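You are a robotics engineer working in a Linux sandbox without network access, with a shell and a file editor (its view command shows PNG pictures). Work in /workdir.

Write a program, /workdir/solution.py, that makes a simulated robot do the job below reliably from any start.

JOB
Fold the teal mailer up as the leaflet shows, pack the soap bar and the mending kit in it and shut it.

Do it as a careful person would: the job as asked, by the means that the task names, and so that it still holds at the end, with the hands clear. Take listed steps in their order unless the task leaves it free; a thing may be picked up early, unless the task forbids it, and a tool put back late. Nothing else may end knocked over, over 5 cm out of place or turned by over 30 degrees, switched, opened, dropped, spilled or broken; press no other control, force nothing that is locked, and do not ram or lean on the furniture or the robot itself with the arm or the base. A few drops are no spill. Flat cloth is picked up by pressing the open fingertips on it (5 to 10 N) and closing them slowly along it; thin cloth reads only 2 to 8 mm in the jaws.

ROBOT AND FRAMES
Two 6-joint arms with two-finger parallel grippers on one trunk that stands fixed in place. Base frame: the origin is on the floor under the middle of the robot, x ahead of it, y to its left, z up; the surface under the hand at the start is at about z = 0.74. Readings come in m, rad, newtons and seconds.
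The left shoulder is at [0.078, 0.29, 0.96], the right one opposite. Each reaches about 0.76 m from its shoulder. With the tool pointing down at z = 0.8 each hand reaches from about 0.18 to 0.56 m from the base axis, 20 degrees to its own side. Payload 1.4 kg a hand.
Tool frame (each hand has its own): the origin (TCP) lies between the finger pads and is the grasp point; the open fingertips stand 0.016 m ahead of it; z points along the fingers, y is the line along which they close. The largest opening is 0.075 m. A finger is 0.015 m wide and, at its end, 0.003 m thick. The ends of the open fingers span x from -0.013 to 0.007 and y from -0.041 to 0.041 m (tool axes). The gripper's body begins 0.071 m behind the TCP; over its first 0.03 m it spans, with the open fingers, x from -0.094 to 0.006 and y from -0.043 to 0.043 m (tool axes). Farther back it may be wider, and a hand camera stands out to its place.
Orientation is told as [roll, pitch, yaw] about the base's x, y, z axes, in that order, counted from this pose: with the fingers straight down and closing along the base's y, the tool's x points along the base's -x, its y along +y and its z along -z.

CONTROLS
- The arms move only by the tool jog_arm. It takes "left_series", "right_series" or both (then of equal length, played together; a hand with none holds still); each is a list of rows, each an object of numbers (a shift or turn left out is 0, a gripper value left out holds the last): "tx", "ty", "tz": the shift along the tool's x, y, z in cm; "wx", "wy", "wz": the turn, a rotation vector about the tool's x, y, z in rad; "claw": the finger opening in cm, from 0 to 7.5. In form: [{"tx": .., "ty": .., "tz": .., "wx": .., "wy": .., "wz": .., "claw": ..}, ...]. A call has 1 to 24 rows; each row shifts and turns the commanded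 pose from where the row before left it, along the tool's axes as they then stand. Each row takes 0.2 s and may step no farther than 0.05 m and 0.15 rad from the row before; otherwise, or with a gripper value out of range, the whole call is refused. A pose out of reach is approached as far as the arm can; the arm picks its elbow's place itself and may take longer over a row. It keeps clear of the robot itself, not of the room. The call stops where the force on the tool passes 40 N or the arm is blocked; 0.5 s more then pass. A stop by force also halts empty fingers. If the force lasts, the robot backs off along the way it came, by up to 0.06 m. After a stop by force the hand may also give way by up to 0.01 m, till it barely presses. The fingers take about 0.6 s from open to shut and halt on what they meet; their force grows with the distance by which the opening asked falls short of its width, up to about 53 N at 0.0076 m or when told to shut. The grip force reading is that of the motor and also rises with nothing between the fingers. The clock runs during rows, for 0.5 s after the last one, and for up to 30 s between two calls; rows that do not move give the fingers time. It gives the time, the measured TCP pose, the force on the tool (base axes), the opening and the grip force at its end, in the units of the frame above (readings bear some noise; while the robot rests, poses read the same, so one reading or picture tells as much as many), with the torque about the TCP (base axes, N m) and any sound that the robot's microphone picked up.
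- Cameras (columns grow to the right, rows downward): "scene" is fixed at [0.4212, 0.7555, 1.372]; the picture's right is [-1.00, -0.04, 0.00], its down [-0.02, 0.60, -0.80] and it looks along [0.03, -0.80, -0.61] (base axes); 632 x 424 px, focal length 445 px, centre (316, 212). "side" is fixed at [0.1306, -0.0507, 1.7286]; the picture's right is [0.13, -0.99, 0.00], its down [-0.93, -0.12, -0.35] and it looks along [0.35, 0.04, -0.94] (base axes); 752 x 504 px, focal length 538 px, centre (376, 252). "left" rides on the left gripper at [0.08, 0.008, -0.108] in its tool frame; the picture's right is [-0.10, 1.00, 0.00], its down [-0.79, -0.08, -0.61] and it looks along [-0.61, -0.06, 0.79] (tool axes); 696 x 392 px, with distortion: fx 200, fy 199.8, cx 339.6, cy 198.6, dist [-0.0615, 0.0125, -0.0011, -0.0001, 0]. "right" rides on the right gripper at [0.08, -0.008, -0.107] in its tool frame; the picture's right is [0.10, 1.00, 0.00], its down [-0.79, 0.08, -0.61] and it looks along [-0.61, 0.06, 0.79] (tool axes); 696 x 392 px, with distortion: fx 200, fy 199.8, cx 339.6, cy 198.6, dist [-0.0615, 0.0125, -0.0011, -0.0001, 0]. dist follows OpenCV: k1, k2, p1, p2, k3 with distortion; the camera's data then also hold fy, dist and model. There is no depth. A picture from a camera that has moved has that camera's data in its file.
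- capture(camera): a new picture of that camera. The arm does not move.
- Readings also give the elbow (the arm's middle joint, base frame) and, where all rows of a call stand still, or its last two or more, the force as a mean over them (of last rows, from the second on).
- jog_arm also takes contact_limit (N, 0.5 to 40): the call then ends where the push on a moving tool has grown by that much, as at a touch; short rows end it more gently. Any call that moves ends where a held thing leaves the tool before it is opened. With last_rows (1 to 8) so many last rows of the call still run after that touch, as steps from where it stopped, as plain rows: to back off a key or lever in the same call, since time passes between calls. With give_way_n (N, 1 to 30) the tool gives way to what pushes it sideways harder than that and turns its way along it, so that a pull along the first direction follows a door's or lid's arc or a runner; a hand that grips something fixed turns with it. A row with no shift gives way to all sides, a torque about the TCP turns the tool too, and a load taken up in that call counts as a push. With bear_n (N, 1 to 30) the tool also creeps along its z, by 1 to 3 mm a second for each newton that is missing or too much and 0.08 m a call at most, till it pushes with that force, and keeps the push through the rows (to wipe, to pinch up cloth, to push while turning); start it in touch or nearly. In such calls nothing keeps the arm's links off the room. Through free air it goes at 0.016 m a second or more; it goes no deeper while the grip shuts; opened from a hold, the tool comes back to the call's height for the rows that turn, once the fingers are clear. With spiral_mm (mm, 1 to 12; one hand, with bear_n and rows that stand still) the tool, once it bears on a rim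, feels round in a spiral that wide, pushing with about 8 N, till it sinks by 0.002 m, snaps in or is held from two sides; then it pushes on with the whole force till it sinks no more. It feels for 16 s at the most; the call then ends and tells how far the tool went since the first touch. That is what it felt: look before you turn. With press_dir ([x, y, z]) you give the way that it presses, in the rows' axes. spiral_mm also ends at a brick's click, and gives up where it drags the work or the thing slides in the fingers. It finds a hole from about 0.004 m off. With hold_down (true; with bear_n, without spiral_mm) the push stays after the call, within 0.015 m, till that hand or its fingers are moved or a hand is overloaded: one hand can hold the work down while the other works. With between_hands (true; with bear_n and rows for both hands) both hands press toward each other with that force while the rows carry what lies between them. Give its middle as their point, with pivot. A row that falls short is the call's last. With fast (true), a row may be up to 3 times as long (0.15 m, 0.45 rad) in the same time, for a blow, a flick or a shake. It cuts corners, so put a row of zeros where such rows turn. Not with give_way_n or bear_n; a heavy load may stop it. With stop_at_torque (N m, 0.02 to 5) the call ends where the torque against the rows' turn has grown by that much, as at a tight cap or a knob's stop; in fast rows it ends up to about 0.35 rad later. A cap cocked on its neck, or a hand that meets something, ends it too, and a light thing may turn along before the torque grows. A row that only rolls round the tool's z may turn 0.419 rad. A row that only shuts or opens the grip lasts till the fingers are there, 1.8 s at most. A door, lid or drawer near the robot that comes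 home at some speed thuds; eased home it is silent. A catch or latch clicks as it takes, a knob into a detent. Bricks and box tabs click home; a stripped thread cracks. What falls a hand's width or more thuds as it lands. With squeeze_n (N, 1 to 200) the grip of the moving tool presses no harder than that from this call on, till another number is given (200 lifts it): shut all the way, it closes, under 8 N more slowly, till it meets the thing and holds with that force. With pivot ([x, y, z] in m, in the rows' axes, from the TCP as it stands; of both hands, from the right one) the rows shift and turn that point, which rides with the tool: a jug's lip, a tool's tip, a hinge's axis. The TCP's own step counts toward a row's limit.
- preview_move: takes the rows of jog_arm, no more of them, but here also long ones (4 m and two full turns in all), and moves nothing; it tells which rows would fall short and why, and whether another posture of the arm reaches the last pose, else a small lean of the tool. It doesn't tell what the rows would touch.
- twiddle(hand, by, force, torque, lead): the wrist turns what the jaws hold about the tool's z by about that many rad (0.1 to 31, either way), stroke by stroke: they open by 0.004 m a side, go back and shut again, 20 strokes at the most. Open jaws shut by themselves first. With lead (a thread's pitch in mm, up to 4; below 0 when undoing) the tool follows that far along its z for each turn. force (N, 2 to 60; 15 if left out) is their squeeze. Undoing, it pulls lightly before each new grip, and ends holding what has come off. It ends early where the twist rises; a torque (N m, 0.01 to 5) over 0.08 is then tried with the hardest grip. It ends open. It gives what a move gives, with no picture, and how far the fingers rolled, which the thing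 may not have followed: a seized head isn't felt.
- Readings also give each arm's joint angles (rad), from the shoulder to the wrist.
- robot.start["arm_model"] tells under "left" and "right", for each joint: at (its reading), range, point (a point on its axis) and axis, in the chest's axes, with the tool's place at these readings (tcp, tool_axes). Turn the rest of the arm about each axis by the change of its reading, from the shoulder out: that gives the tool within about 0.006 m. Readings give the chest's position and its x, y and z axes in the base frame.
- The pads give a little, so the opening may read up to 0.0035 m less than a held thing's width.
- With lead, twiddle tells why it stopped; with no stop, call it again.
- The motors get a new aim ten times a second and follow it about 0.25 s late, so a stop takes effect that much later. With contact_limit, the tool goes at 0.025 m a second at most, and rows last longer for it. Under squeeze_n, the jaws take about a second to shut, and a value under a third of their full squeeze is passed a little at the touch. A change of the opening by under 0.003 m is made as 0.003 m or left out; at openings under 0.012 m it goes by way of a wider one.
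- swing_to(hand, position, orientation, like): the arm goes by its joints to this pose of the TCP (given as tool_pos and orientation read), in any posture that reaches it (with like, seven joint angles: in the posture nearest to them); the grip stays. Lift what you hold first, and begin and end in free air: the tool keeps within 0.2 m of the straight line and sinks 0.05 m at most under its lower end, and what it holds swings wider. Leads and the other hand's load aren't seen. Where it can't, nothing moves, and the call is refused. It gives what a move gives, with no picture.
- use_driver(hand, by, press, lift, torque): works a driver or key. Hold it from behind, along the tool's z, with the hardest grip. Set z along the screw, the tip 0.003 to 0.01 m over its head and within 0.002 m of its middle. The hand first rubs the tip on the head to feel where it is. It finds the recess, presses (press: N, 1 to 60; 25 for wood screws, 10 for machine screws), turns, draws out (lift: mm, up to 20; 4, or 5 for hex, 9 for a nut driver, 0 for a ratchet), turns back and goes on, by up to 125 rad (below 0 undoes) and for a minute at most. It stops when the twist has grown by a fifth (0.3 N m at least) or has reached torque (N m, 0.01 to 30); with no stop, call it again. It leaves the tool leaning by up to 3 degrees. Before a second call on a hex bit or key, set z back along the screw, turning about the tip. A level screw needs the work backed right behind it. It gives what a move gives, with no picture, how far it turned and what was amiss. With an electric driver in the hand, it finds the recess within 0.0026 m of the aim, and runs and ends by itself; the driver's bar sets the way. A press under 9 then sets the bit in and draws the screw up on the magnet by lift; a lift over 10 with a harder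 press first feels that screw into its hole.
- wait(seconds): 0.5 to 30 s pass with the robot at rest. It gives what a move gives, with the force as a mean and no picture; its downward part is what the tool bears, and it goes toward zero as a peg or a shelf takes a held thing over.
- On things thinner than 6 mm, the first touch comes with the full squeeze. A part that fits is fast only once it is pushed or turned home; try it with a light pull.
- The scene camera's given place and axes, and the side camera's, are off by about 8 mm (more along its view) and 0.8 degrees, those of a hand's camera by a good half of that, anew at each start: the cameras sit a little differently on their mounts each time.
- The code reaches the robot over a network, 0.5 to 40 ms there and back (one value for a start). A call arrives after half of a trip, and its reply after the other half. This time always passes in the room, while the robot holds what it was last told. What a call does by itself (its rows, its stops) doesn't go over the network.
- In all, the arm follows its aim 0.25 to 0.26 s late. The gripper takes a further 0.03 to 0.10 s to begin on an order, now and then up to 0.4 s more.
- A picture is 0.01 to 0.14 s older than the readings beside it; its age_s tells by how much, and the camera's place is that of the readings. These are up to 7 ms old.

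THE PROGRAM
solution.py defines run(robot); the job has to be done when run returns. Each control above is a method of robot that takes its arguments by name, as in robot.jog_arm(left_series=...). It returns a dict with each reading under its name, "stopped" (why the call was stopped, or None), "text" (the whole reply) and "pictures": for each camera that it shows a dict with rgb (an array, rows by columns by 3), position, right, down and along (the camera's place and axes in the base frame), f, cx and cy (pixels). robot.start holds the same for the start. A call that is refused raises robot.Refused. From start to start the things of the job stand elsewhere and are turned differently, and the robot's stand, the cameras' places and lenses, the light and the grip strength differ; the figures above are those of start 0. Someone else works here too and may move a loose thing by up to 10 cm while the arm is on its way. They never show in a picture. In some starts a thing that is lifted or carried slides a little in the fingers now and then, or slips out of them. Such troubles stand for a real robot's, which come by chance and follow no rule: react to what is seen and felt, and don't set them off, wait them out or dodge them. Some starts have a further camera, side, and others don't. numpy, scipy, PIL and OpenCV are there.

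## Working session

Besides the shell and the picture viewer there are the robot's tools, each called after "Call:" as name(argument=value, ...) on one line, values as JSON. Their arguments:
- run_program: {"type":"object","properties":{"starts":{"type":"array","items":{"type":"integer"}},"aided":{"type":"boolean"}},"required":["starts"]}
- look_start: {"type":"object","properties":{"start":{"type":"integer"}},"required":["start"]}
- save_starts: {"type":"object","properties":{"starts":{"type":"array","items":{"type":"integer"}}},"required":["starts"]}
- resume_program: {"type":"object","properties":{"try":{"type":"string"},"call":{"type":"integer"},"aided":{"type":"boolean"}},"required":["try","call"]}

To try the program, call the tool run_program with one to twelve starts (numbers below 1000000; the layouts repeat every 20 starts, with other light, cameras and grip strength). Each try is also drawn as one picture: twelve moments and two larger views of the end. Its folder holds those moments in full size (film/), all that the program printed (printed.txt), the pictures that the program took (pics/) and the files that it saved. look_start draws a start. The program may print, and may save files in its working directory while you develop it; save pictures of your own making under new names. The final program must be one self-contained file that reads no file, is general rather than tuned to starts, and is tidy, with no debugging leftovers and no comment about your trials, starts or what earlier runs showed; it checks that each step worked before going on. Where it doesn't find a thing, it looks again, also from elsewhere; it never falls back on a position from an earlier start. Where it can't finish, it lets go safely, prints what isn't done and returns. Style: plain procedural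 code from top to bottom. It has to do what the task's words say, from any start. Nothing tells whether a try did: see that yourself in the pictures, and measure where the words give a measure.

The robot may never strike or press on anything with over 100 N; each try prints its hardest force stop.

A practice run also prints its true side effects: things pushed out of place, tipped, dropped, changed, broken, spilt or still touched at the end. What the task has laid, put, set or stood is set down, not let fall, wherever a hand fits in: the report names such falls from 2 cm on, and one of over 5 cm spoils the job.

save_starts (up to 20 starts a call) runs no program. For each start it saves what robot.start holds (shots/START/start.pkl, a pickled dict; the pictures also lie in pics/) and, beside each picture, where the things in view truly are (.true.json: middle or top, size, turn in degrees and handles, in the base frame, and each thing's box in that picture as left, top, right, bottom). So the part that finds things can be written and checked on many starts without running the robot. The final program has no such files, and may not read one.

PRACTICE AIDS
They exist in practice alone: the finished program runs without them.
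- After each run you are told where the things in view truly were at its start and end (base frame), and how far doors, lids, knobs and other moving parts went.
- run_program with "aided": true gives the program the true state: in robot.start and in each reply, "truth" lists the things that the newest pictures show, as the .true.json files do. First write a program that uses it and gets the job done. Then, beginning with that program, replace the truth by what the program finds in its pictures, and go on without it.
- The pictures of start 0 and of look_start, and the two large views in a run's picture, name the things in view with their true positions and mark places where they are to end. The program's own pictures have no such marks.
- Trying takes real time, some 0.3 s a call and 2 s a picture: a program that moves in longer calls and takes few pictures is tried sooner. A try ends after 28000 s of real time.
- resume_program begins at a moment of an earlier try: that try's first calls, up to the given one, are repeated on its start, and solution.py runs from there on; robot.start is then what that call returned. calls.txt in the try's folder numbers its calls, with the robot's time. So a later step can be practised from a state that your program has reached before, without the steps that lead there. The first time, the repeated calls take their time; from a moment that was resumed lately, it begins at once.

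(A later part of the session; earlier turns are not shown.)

```bash
cd /workdir; cat dev/st.py; cat dev/util.py
```

```text
from geo import *
def Z(f): return (0,0,-f)
def chain(*a,s=1):
    """edge of the side flap for outer, top, inner angles"""
    v,z,t=88,1.5,0
    for L,x in zip((63.4,6.6,62),a): t+=x; v+=L*cd(t); z+=L*sd(t)
    return v,z,t
def drag(x0,y0=0,yaw=0):
    def pose(s,z,F=0): return W([0,s*75,z],T(s,20,10),0,Z(F))
    both(lambda s:pose(s,25),quiet=True)
    both(lambda s:[pose(s,3),pose(s,3,4)],v=40,w=0.3,tag='press')
    M=Rz(g.x[2]); d=M.T@[x0-g.x[0],y0-g.x[1],0]; a=yaw-g.x[2]; n=int(abs(a)/10)+1
    def mv(s,z,F,t,mu=0):
        p=pose(s,z,F); R=Rz(a*t); tip=R@at(p)+d*t; dirn=unit(Rz(a*(t+.01))@at(p)+d*(t+.01)-tip)
        return W(tip,R@p[1],0,np.array(Z(F))+dirn*F*mu)
    both(lambda s:[mv(s,3,4,i/n,0.6) for i in range(n+1)],v=60,w=0.3,tag='drag')
    both(lambda s:[mv(s,3,2,1),mv(s,3,0,1),mv(s,40,0,1)],v=60,quiet=True)
    snap('scene',show=False); sync(); log(g.x[:3])
def squeeze_inner(top=75):
    def pose(s,v,z,F=(0,0),t=8,o=75): return W([0,s*v,z],T(s,t,5),o,(0,s*F[0],F[1]),(5,s*o/2,16))
    def arc(s,a,N,r=67): return pose(s,151.4+r*cd(a),r*sd(a),(-N*cd(a),-N*sd(a)))
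    both(lambda s:pose(s,229,40),quiet=True)
    both(lambda s:pose(s,229,12),v=60,quiet=True)
    look('left'); look('right')
    both(lambda s:[pose(s,229,0),pose(s,229,0,(0,-4))],v=40,w=0.3,tag='down')
    both(lambda s:[pose(s,218,0,(-6,-3)),pose(s,218,0,(-5,-2))],v=40,w=0.3,tag='in')
    both(lambda s:[pose(s,217,12,(-5,0))]+[arc(s,a,6) for a in(25,40,55,66,55,40)]+[arc(s,28,3),arc(s,22,0,80)],v=60,tag='bend')
def ipose(s,back=0,o=30,t=52):
    R=T(s,t,8); return W(np.array([0,s*196,27])-R[:,2]*back,R,o)
def one(s,path,**k): return go(**{H[s<0]:path},**k)
def pinch_inner(s):
    def low(v,z,o=26): return W([0,s*v,z],T(s,52,8),o,tip=(0,s*o/2,16))
    one(s,[low(250,50),low(236,14)],quiet=True)
    one(s,[low(230,4),low(210,4),low(200,18)],v=40,w=0.3,quiet=True)
    one(s,ipose(s,0,0),hold=3,v=40,tag='pinch')
def pit(s,a,d=(0,0,0),o=0):
    p=turn(ipose(s,0,o),[-116 if a>0 else 54,0,0],Ry(-a)); return (p[0]+d,)+p[1:]
def press(s,uv,R,F=14,via=60):
    one(s,[W([*uv,via],R,0),W([*uv,14],R,0)],quiet=True,w=0.8)
    one(s,[W([*uv,3],R,0),W([*uv,3],R,0,Z(F))],v=40,w=0.3,tag='hold')
def unpress(s,dz=50):
    p=des(H[s<0]); one(s,[p[:2],shift(p,[0,0,dz])],v=80,quiet=True)
def crease(al,L): return 6.4e-2*L*min(al,0.35*al+7.8)
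def lidpush(al,r=68,v=50,t=68,p=0,off=8,k=0,rad=0):
    n=np.array([-sd(al),0,cd(al)]); e=np.array([cd(al),0,sd(al)]); F=k*crease(al,170)/r
    return W(np.array([54,v,1.5])+r*e-off*n,T(1,t,p),0,F*(n-rad*e))
HB=lean(-1,40,0,-90)
def back_wall():
    go(left=[W([90,250,80],T(1,30,10),0),W([165,175,45],T(1,52,8),0)],quiet=True)
    pinch_inner(-1); go(right=[pit(-1,a) for a in(8,18)],w=0.4,tag='lift')
    go(left=[W([170,140,25],T(1,55,5),0),W([170,100,25],T(1,62,3),0),W([170,55,25],T(1,66,2),0),W([168,55,45],T(1,66,2),0)],v=80,tag='under'); snap('scene')
    go(right=[pit(-1,a) for a in(10,6)],w=0.3,tag='lower')
    go(right=pit(-1,6,o=30),hold=2,quiet=True)
    go(right=[ipose(-1,50),W([-10,-240,90],T(-1,45,0),30),W([-25,-150,110],lean(-1,30,30,-45),0)],tag='out')
    press(-1,(-22,-15),HB,20,80); snap('scene')
    hb=lambda f:W([-22,-15,3],HB,0,(f,0,-20))
    for a in [(35,115,55,66,2),(50,112,55,66,0),(65,108,55,66,0),(75,100,50,65),(85,70,45),(100,55,45,62),(115,55,45,60,0,6),(132,55,45,60,0,4)]:
        p=lidpush(*a,k=0.8,rad=0.3*(a[0]>90)); go(left=p,right=hb(-p[3][0]*0.7),v=50,w=0.3,tag=f'b{a[0]}')
        if a[0] in(65,100): snap('scene')
    snap('scene')
    go(left=[lidpush(a,55,45,60,0,5,k=0.8*max(a-80,0)/52) for a in range(125,64,-10)],right=[hb(0)],v=15,tag='ease')
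    go(left=W([110,180,110],T(1,50,5),0),quiet=True); unpress(-1)
    snap('scene')
def move(x0,y0=0,yaw=0,u=-28,v=68,R=lambda s:T(s,20,6),N=4.5):
    def pose(s,z,F=0): return W([u,s*v,z],R(s),0,Z(F))
    both(lambda s:[W([u-10,s*(v+30),110],R(s),0),pose(s,25)],quiet=True)
    both(lambda s:[pose(s,3),pose(s,3,N)],v=40,w=0.3,tag='press')
    M=Rz(g.x[2]); d=M.T@[x0-g.x[0],y0-g.x[1],0]; a=yaw-g.x[2]; n=int(abs(a)/10)+1
    def mv(s,z,F,t,mu=0):
        p=pose(s,z,F); R=Rz(a*t); tip=R@at(p)+d*t; dirn=unit(Rz(a*(t+.01))@at(p)+d*(t+.01)-tip)
        return W(tip,R@p[1],0,np.array(Z(F))+dirn*F*mu)
    both(lambda s:[mv(s,3,N,i/n,0.6) for i in range(n+1)],v=60,w=0.3,tag='drag')
    both(lambda s:[mv(s,3,2,1),mv(s,3,0,1),mv(s,40,0,1)],v=60,quiet=True)
    snap('scene',show=False); sync(); log(g.x[:3])
HF=W([14,-38,3],lean(-1,25,90,-90),0)
def fedge(u,z,F=(0,0),o=40,t=10): return W([u,40,z],lean(1,t,0,-90),o,(F[0],0,F[1]),(0,-o/2,16))
def farc(a,N,r=61): return fedge(-54-r*cd(a),r*sd(a),(N*cd(a),-N*sd(a)))
def fpush(al,r=52,k=0.45,off=5,t=42):
    n=np.array([sd(al),0,cd(al)]); e=np.array([-cd(al),0,sd(al)])
    return W(np.array([-54,32,1.5])+r*e-off*n,lean(1,t,25,-90),0,k*crease(al,170)/r*n)
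def twist(a,o=0): return turn(ipose(-1,0,o),[-54,0,0],Ry(-a))
HT=lean(1,25,20,-90)
def front_wall():
    go(left=[W([-70,90,80],lean(1,22,30,-60),0)],right=W([-10,-200,100],T(-1,35,8),26),quiet=True)
    press(1,(-78,35),HT,14,50)
    pinch_inner(-1)
    for a in(20,35,52): go(right=[twist(a-8),twist(a)],w=0.4,tag=f'tw{a}')
    snap('scene')
    go(right=[twist(a) for a in(40,30,22)],w=0.25,tag='lower')
    unpress(1,50); go(right=[twist(a) for a in(12,2)],w=0.3,tag='flat')
    go(right=twist(2,o=30),hold=2,quiet=True)
    go(right=[ipose(-1,50),W([-10,-240,90],T(-1,45,0),30),W([-5,-130,100],T(-1,35,15),0)],left=W([-140,40,50],lean(1,38,15,-90),0),tag='out')
def front_wall2():
    press(-1,at(HF)[:2],HF[1],22)
    go(left=[W([-135,28,25],lean(1,38,25,-90),0),W([-125,25,8],lean(1,38,25,-90),0),fpush(15,k=0)],v=80,tag='under')
    go(left=[fpush(a) for a in(35,55,75,90,105,120,132,144)],v=60,w=0.3,tag='f')
    snap('scene')
    go(left=[fpush(a,k=0.45*max(a-75,0)/65) for a in range(130,55,-10)],v=25,tag='ease')
    go(left=W([-110,60,90],lean(1,30,25,-90),0),quiet=True); snap('scene'); sync()
def earpose(s,sg,b,dl=20,r=36,h=28,off=8,t=55,p=0,k=0.5):
    up=np.array([sg*sd(dl),0,cd(dl)]); inn=np.array([-sg*cd(dl),0,sd(dl)]); out=np.array([0,s,0])
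    e=cd(b)*out+sd(b)*inn; n=-sd(b)*out+cd(b)*inn
    return W(np.array([sg*54,s*85,1.5])+h*up+r*e-off*n,T(s,t,p),0,k*crease(b,56)/r*n)
def ears(s):
    for sg,t,p in((-1,55,5),(1,50,26)):
        dl=90-g.truth['back wall' if sg>0 else 'front wall']['now']
        E=lambda b,**k:earpose(s,sg,b,dl,t=t,p=p,**k)
        one(s,[shift(E(-30,k=0,r=60),[0,s*10,70]),E(-30,k=0,r=50)],quiet=True)
        one(s,[E(-20,k=0)]+[E(b) for b in(0,25,50,75,100,120,135,150)],v=60,w=0.3,tag='ear'); snap('scene')
        one(s,[E(b,k=0.5*max(b-80,0)/70) for b in range(135,50,-15)],v=30,tag='ease')
        one(s,shift(E(50,k=0),[0,s*30,50]),quiet=True)
def earpt(dl,b=76,l=38,h=52): return np.array([54+h*sd(dl)-l*sd(b)*cd(dl),85+l*cd(b),1.5+h*cd(dl)+l*sd(b)*sd(dl)])
def vpress(s,dl,F=0,dz=0,b=76):
    p=earpt(dl,b); return W([0,s*p[1],p[2]+dz],lean(s,12,90,-90),min(2*p[0]-3,75),Z(F),(-1.5,0,16))
def roll(s,o,Tt,tilt,w=None,d=42,F=(0,0),p=22,u=-8):
    a=o+Tt; q=np.array([88+63.4*cd(o)+6.6*cd(o+Tt/2)+d*cd(a)+1.5*sd(a),1.5+63.4*sd(o)+6.6*sd(o+Tt/2)+d*sd(a)-1.5*cd(a)])
    if w is None: w=min((90.5-q[0])/cd(tilt),75)
    return W([u,s*q[0],q[1]],T(s,tilt,p),w,(0,-s*F[0],-F[1]),(0,-s*w/2,16))
ROLL=[(15,25,55,0,50,(0,-1),8),(40,25,55,0,48,(1,-1),10),(65,30,55,40,45,(1.5,0),14),(90,40,55,65,42,(2,0),18),(92,65,50,None,42,(2,1)),(92,90,38,None,42,(2.5,1.5)),(90,115,27,None,42,(3,1.5)),(90,140,16,None,42,(3,1.5)),(90,160,8,None,42,(3,1)),(90,176,3,None,42,(3,1))]
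def repush():
    press(1,(0,30),lean(1,25,90,-90),18,90)
    def fp(al):
        n=np.array([sd(al),0,cd(al)]); e=np.array([-cd(al),0,sd(al)])
        return W(np.array([-54,-30,1.5])+50*e-5*n,lean(-1,40,25,-90),0,n*max(al-60,0)/12)
    go(right=[shift(fp(35),[-10,0,60]),fp(35)],quiet=True); go(right=[fp(a) for a in(55,75,95)],v=60,tag='F'); go(right=[fp(75),fp(55),shift(fp(55),[-20,-30,50])],v=40,tag='F')
    def bp(al,v=-55):
        n=np.array([-sd(al),0,cd(al)]); e=np.array([cd(al),0,sd(al)])
        return W(np.array([54,v,1.5])+60*e-8*n,T(-1,62,0),0,n*max(al-60,0)/15)
    go(right=[W([-20,-190,100],T(-1,50,5),0),W([115,-170,60],T(-1,55,5),0),bp(35,-140),bp(35)],quiet=True); go(right=[bp(a) for a in(55,75,95)],v=60,tag='B'); go(right=[bp(75),bp(55),bp(55,-160)],v=40,tag='B')
    go(right=W([0,-180,120],lean(-1,25,90,-50),69),quiet=True); unpress(1,90); snap('scene'); sync()
def vhold(s,dl):
    one(s,[vpress(s,dl,0,50),vpress(s,dl,0,8)],quiet=True); snap('scene',H[s<0])
    one(s,[vpress(s,dl),vpress(s,dl,5)],v=30,w=0.3,tag='touch')
    one(s,[vpress(s,dl*.66,7),vpress(s,dl*.33,10),vpress(s,0,13)],v=10,w=0.3,hold=1,tag='draw'); snap('scene')
def side(s):
    R=T(s,55,8)
    one(s,[W([-8,s*230,80],R,0),W([-8,s*238,20],R,0)],quiet=True)
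    one(s,[W([-8,s*232,6],R,0),W([-8,s*208,6],R,0)],v=40,w=0.3,tag='under')
    for i,r in enumerate(ROLL):
        one(s,roll(s,*r),v=50,w=0.4,tag=f'r{r[0]},{r[1]}',quiet=i in(0,1,4,6))
        pass
    p=des(H[s<0]); one(s,(p[0],p[1],0,p[3]),hold=4,tag='shut',squeeze_n=20)
def vp(s,dl,F=0,dz=0,o=None,t=50,b=78,l=36,du=0,sp=0):
    p=earpt(dl,b,l,53); return W([du,s*p[1],p[2]+dz],lean(s,t,90,90+sp),min(2*p[0]-5,75) if o is None else o,Z(F),(-15,0,2))
def tq(h): return (g.q[h]-g.b[h]-qmeas(h))[5]*10
def vhold(s,dl,du=0):
    h=H[s<0]
    one(s,[vp(s,dl,0,50),vp(s,dl,0,8)],quiet=True)
    du-=(now(h)[0]-des(h)[0])[0]
    one(s,[vp(s,dl,du=du),vp(s,dl,6,du=du)],v=30,w=0.3,tag='touch'); sp=0
    for a,f in((dl,14),(dl*.66,16),(dl*.33,18),(0,18),(0,18),(0,18)):
        one(s,vp(s,a,f,du=du,sp=sp),v=10,w=0.3,hold=1,tag=f'draw {sp:.1f}'); t=tq(h); log('  tq',round(t,3)); sp+=s*np.degrees(t/10)*2.5
    snap(h)
def bpress(al,F,r=50,v=45,t=30,off=4,p=0):
    n=np.array([-sd(al),0,cd(al)]); e=np.array([cd(al),0,sd(al)])
    return W(np.array([54,v,1.5])+r*e-off*n,T(1,t,p),0,F*n)
def fpress(al,F,r=52,off=4,t=42):
    n=np.array([sd(al),0,cd(al)]); e=np.array([-cd(al),0,sd(al)])
    return W(np.array([-54,34,1.5])+r*e-off*n,lean(1,t,25,-90),0,F*n)
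def front_wall2():
    press(-1,at(HF)[:2],HF[1],22)
    go(left=[W([-135,28,25],lean(1,38,25,-90),0),W([-125,25,8],lean(1,38,25,-90),0),fpush(15,k=0)],v=80,tag='under')
    go(left=[fpush(a) for a in(35,55,75,90,105,120,132)]+[fpress(a,F,t=42-(a-145)/2) for a,F in((145,10),(154,15),(163,20),(168,22))],v=60,w=0.3,hold=1,tag='f')
    go(left=[fpress(a,10*max(a-90,0)/70,t=min(42,42-(a-145)/2)) for a in range(160,65,-10)],v=25,tag='ease')
    go(left=W([-110,60,90],lean(1,30,25,-90),0),quiet=True); snap('scene'); sync()
def ears(s,h=20):
    for sg,t,p in((-1,55,5),(1,50,26)):
        dl=90-g.truth['back wall' if sg>0 else 'front wall']['now']
        E=lambda b,**k:earpose(s,sg,b,dl,t=t,p=p,h=h,**k)
        one(s,[W([sg*112,s*150,70],T(s,t,p),0),W([sg*112,s*118,h],T(s,t,p),0)],quiet=True)
        one(s,[E(-30,k=0)]+[E(b) for b in(0,25,50,75,100,120,135,150)],v=60,w=0.3,tag='ear'); snap('scene')
        one(s,[E(b,k=0.5*max(b-80,0)/70) for b in range(135,50,-15)],v=30,tag='ease')
        one(s,shift(E(50,k=0),[0,s*30,50]),quiet=True)
def nudge(s):
    for sg,t,p,h in((1,68,5,30),(-1,55,0,40)):
        if sg<0: R=lean(s,50,60,-60)
        else: R=T(s,t,p)
        Q=lambda u,v,f=0:W([sg*u,s*v,h],R,0,(-sg*f,0,0))
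        one(s,[shift(Q(100,150),[0,0,20 if sg>0 else 40]),Q(95,110),Q(90,62)],quiet=True)
        one(s,[Q(70,62,1),Q(58,62,3)],v=40,hold=1,tag='nudge')
        one(s,[Q(70,62),Q(90,62)],v=30,tag='ease'); one(s,[Q(95,110),shift(Q(80,160),[0,0,30])],quiet=True)
def ears(s,h=19,which=(-1,1)):
    for sg in which:
        R=T(s,55,5) if sg<0 else lean(s,55,45,0)
        dl=90-g.truth['back wall' if sg>0 else 'front wall']['now']
        def E(b,**k):
            e=earpose(s,sg,b,dl,h=h,t=0,**k); F=e[3][:3]; return W(at(e),R,0,F)
        one(s,[W([sg*112,s*150,70],R,0),W([sg*112,s*118,h],R,0)],quiet=True)
        one(s,[E(-30,k=0)]+[E(b) for b in(0,25,50,75,100,120,135,150 if sg<0 else 158)],v=60,w=0.3,tag='ear')
        one(s,[E(b,k=0.5*max(b-80,0)/70) for b in range(135,50,-15)],v=30,tag='ease')
        one(s,shift(E(50,k=0),[0,s*30,50]),quiet=True)
def earhold(s,u=5):
    R=T(s,0,22); Q=lambda z,o,f=0:W([u,s*87,z],R,o,Z(f))
    one(s,[Q(95,44),Q(40,44)],quiet=True); one(s,Q(12,44),v=60,tag='straddle')
    one(s,Q(12,0),hold=3,tag='pinch'); one(s,Q(12,0,12),v=40,tag='bear')
def finish(s):
    h=H[s<0]; p=des(h)
    for f in(10,20): one(s,W(at(now(h)),p[1],0,Z(f)),v=40,hold=2,tag=f'down{f}')
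    one(s,W(at(now(h)),p[1],0),v=40,hold=1,quiet=True)
    one(s,des(h)[:2]+(40,),hold=3,tag='open')
def ears(s,which=(1,-1),top=(160,150)):
    for sg in which:
        R=T(s,55,5) if sg<0 else lean(s,55,40,30); h=19 if sg<0 else 13; r=36 if sg<0 else 40
        dl=90-g.truth['back wall' if sg>0 else 'front wall']['now']
        def E(b,**k):
            e=earpose(s,sg,b,dl,h=h,t=0,r=r,**k); F=e[3][:3]; return W(at(e),R,0,F)
        one(s,[W([sg*112,s*150,70],R,0),W([sg*112,s*118,h],R,0)],quiet=True)
        one(s,[E(-30,k=0)]+[E(b) for b in(0,25,50,75,100,120,135,150)],v=60,w=0.3,tag='ear')
        if sg>0:
            one(s,[E(160,k=0.8)],v=60,w=0.3,tag='ear'); one(s,[E(168,k=1.1)],v=60,w=0.3,tag='ear'); snap('scene')
        one(s,[E(b,k=0.5*max(b-80,0)/70) for b in range(150,50,-15)],v=30,tag='ease')
        one(s,shift(E(50,k=0),[0,s*30,50]),quiet=True)
def side(s):
    R=T(s,55,8)
    one(s,[W([-8,s*230,80],R,0),W([-8,s*238,20],R,0)],quiet=True)
    one(s,[W([-8,s*232,6],R,0),W([-8,s*208,6],R,0)],v=40,w=0.3,tag='under')
    for i in(0,4): one(s,[roll(s,*r) for r in ROLL[i:i+4]],v=50,w=0.4,tag=f'r{i}')
    Q=lambda z,o,t,f=0:W([0,s*90,z],T(s,t,22),o,(0,s*f,0),(0,s*o/2,16))
    one(s,[Q(25,36,8),Q(9,38,3)],v=30,w=0.3,tag='deep')
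    one(s,[Q(9,o,2) for o in(30,24,18,12)]+[Q(9,9,2)[:2]+(0,)],v=15,hold=3,tag='pinch')
    one(s,des(H[s<0])[:2]+(30,),hold=3,tag='open'); one(s,shift(des(H[s<0]),[0,0,90]),quiet=True)
BOX=dict(F=89,B=89,lid=-21,Lo=90,Lt=81,Li=99,Ro=90,Rt=81,Ri=99,Lfe=90,Lbe=90,Rfe=90,Rbe=90)
def lidf(la): return np.array([54,0,64.5]),np.array([-sd(la),0,cd(la)]),np.array([-cd(la),0,-sd(la)])
def wingpose(s,b,la=-15,r=40,o=0,k=0.5,az=70,a=62,off=3,ho=None):
    O,e,n=lidf(la); out=np.array([0,s,0]); d=cd(b)*out+sd(b)*n; m=-sd(b)*out+cd(b)*n
    return W(O+a*e+77*out+r*d-off*m,Ry(-(la if ho is None else ho))@lean(s,az,90,-90),o,k*crease(max(b,0),95)/r*m,(0,-s*o/2,16))
def tuckpose(s,la,ta,o=0,az=55,r=28,v=40,F=(0,0,0),back=0):
    O,e,n=lidf(la); e2=lidf(la+ta)[1]; R=Ry(-(la+ta))@lean(s,az,90,-90)
    return W(O+105*e+r*e2+[0,s*v,0]-back*R[:,2],R,o,F)
def closepose(s,la,ta,o=0,p=20,r=42,v=20,F=(0,0,0)):
    O,e,n=lidf(la); _,e2,n2=lidf(la+ta)
    return W(O+105*e+r*e2-2*n2+[0,s*v,0],lean(s,p,0,-90),o,F,(0,-s*o/2,16))
def slide(x0,y0=0,yaw=0,N=4):
    Q=lambda s,z,f=0:W([0,s*83,z],lean(s,20,90,-90),50,Z(f),(-3,0,16))
    both(lambda s:Q(s,90),quiet=True); both(lambda s:[Q(s,67),Q(s,67,N)],v=40,tag='touch')
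    M=Rz(g.x[2]); d=M.T@[x0-g.x[0],y0-g.x[1],0]; a=yaw-g.x[2]
    def mv(s,z,f,t,mu=0):
        p=Q(s,z); R=Rz(a*t); return W(R@at(p)+d*t,R@p[1],50,np.array(Z(f))+unit(d)*f*mu)
    both(lambda s:[mv(s,67,N,t,0.5) for t in(0,1)],v=40,tag='slide'); both(lambda s:[mv(s,67,0,1),mv(s,110,0,1)],v=60,quiet=True)
    snap('scene',show=False); sync(); log(g.x[:3])
def pack(s):
    t=g.truth['soap bar' if s>0 else 'mending kit']; c=Rz(g.x[2]).T@(np.array(t['centre'])*1000-[g.x[0],g.x[1],740]); w=t['size'][1]*1000
    a=(t['yaw']-g.x[2]+90)%180-90; R=Rz(a)@T(s,0,22); p=np.array([c[0],c[1],4])
    one(s,[W([-30,s*230,120],T(s,0,22),75),W(p+[0,0,90],R,75),W(p+[0,0,30],R,75)],quiet=True)
    one(s,W(p,R,75),v=50,tag='down'); one(s,W(p,R,0),hold=2,tag='grip',squeeze_n=30)
    R2=T(s,0,22); q=np.array([4,s*30,7])
    one(s,[W(p+[0,0,90],R,0),W([-30,s*220,100],R2,0),W(q+[-25,0,93],R2,0),W(q+[0,0,78],R2,0),W(q+[0,0,30],R2,0)],tag='carry'); snap('scene')
    one(s,[W(q,R2,0),W(q,R2,0,Z(2))],v=40,tag='set'); one(s,W(q,R2,w+8),hold=2,tag='open',squeeze_n=200)
    one(s,[W(q+[0,0,30],R2,w+8),W(q+[-20,0,100],R2,w+8),W([-20,s*170,140],R2,w+8)],quiet=True)
def wing(s):
    Q=lambda *a,**k:wingpose(s,*a,**k); p=Q(-20,-21,k=0,ho=-5)
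    one(s,[shift(p,[-60,s*60,10])+(0,),shift(p,[0,s*40,0])+(0,),p],quiet=True)
    one(s,[Q(10,-18,ho=-8),Q(30,-14,ho=-10),Q(50,-12,o=20),Q(70,-12,o=45),Q(90,-14,o=56)],v=50,w=0.3,tag='w90'); snap('scene')
    one(s,[Q(110,-16,o=56),Q(130,-18,o=50),Q(145,-18,o=42,k=0.3)],v=50,w=0.3,tag='w145')
    p=Q(172,-18,o=6,r=33,k=0,off=0); one(s,p[:2]+(30,),v=30,tag='w'); one(s,p[:2]+(0,),hold=3,tag='pinch'); snap('scene')
    one(s,[Q(145,-18,o=42,k=0.2),Q(130,-18,o=50,k=0.2),Q(110,-18,o=56,k=0.1),Q(85,-18,o=56,k=0)],v=30,tag='ease')
    p=des(H[s<0]); one(s,[shift(p,[0,s*60,10]),W([-20,s*170,140],T(s,20,22),0)],quiet=True)
def itemhold(s):
    R=lean(s,25,45,-90); one(s,[W([-15,s*60,110],R,0),W([-12,s*30,80],R,0),W([-12,s*30,35],R,0)],quiet=True)
    one(s,[W([-12,s*30,22],R,0),W([-12,s*30,22],R,0,Z(18))],v=40,w=0.3,tag='hold')
def itemfree(s): unpress(s,80); one(s,W([-20,s*170,140],T(s,20,22),0),quiet=True)
def wing(s):
    l0=g.truth['lid']['now']
    Q=lambda *a,**k:wingpose(s,*a,**dict(dict(r=42,a=57,k=0.65),**k)); p=Q(-20,min(l0,-10),k=0,ho=-5)
    one(s,[shift(p,[-60,s*60,10])+(0,),shift(p,[0,s*40,0])+(0,),p],quiet=True)
    one(s,[Q(b,la,o=o) for b,la,o in((10,-8,0),(25,2,0),(45,8,20),(70,7,50),(90,3,60),(105,-3,58),(120,-8,50),(135,-10,42))],v=50,w=0.3,tag='w135')
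    p=Q(172,-10,o=6,r=35,k=0,off=0); one(s,p[:2]+(30,),v=30,tag='w'); one(s,p[:2]+(0,),hold=3,tag='pinch')
    one(s,[Q(145,-10,o=42,k=0.2),Q(130,-10,o=52,k=0.2),Q(110,-10,o=60,k=0.1),Q(85,-10,o=60,k=0)],v=30,tag='ease')
    p=des(H[s<0]); one(s,[shift(p,[0,s*60,10]),W([-20,s*170,140],T(s,20,22),0)],quiet=True)
def tuck(s):
    l0=g.truth['lid']['now']; Q=lambda *a,**k:tuckpose(s,*a,**k)
    one(s,[shift(Q(l0,0,50,back=70),[-30,0,0])+(50,),Q(l0,0,50,back=60),Q(l0,0,50)],tag='over'); one(s,Q(l0,0,0),hold=2,tag='pinch')
    for ta in(20,45,70,88): one(s,Q(-5,ta,F=Z(3+ta/20)),w=0.4,tag=f't{ta}')
    snap('scene')
    one(s,[Q(-3,70,F=Z(4)),Q(0,45)],w=0.4,tag='back'); one(s,Q(0,45,30),hold=2,tag='open'); one(s,Q(0,45,30,back=70),quiet=True); snap('scene')
def tuck(s):
    l0=g.truth['lid']['now']; Q=lambda *a,**k:tuckpose(s,*a,**k)
    one(s,[shift(Q(l0,0,50,back=70),[-30,0,0])+(50,),Q(l0,0,50,back=60),Q(l0,0,50)],tag='over'); one(s,Q(l0,0,0),hold=2,tag='pinch')
    for ta in(20,45,70,86): one(s,Q(-8,ta,F=(1+ta/40,0,0)),w=0.4,tag=f't{ta}')
    snap('scene')
    one(s,[Q(-5,70,F=(1,0,0)),Q(0,45)],w=0.4,tag='back'); one(s,Q(0,45,30),hold=2,tag='open'); one(s,Q(0,45,30,back=70),quiet=True); snap('scene')
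def tpush(s,la,ta,Ml=0,Mt=0,o=0,p=25,r=42,v=22,off=2,az=0):
    O,e,n=lidf(la); _,e2,n2=lidf(la+ta)
    a,b=np.linalg.solve([[r*n2[0],r*n2[2]],[r*n2[0]+105*n[0],r*n2[2]+105*n[2]]],[Mt,Ml])
    return W(O+105*e+r*e2-off*n2+[0,s*v,0],Ry(-p)@lean(s,az,90,-90),o,(a,0,b),(0,-s*o/2,16))
def wallhold(s,z=68,f=0,t=25,u=0,o=50): return W([u,s*84,z],lean(s,t,90,90),o,Z(f),(6,0,16))
def lpush(s,la,F=0,r=75,v=42,off=2,az=35,p=8):
    O,e,n=lidf(la); return W(O+r*e-off*n+[0,s*v,0],Ry(-p)@lean(s,az,90,-90),0,F*n,(4,0,16))
def corner(s,la,ta,r=38,p=25,az=20,v=10,k=1,o=None):
    O,e,n=lidf(la); _,e2,n2=lidf(la+ta); R=Ry(-p)@lean(s,az,90,-90)
    a=O+105*e+r*e2-2.5*n2; j=np.array([cd(p),0,sd(p)])
    if o is None: o=np.clip(((O-2.5*n-a)@n)/(j@n),40,48)
    Fn=4.5*min(max(ta-30,0),0.35*ta+7.8)/r; Fl=max(0,7*min(la,0.35*la+7.8)-Fn*(r+105*cd(ta)))/72
    return W(a+[0,s*v,0],R,o,k*(Fn*n2*(1 if la>40 else .4)+Fl*n),(0,-s*o/2,16))
def shutpose(s,la,F,r=80,o=75,p=25,az=20,v=10):
    O,e,n=lidf(la); return W(O+r*e-2.5*n+[0,s*v,0],Ry(-p)@lean(s,az,90,-90),o,F*n,(0,s*o/2,16))
import json,glob,pickle,numpy as np,cv2
def truth(s):
    T={}
    for f in glob.glob(f'/workdir/shots/{s}/pics/*.true.json'):
        for t in json.load(open(f))['things']: T[t['name']]=t
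    return T
def start(s): return pickle.load(open(f'/workdir/shots/{s}/start.pkl','rb'))
def proj(p,P):
    d=np.asarray(P)-p['position']
    x=d@p['right'];y=d@p['down'];z=d@p['along']
    x=x/z;y=y/z
    if 'dist' in p:
        k1,k2,p1,p2,k3=p['dist'];r2=x*x+y*y;g=1+k1*r2+k2*r2*r2+k3*r2**3
        x,y=x*g+2*p1*x*y+p2*(r2+2*x*x),y*g+p1*(r2+2*y*y)+2*p2*x*y
    return np.stack([p['f']*x+p['cx'],p.get('fy',p['f'])*y+p['cy']],-1)
def mframe(T):
    c=np.array(T['teal mailer']['centre'])
    a=np.radians(T['teal mailer']['yaw']+90)
    if 'teal mailer left inner wall' in T and 'teal mailer right inner wall' in T:
        d=np.array(T['teal mailer left inner wall']['handles'][0])-T['teal mailer right inner wall']['handles'][0]
        a=np.arctan2(d[1],d[0])-np.pi/2
    return c,a
def rect(p,c,a,z=0.7425,res=0.0005,u=(-0.16,0.32),v=(-0.26,0.26)):
    U,V=np.meshgrid(np.arange(u[1],u[0],-res),np.arange(v[1],v[0],-res),indexing='ij')
    P=np.stack([c[0]+U*np.cos(a)-V*np.sin(a),c[1]+U*np.sin(a)+V*np.cos(a),0*U+z],-1)
    q=proj(p,P).astype(np.float32)
    return cv2.remap(p['rgb'],q[...,0],q[...,1],cv2.INTER_CUBIC)
```

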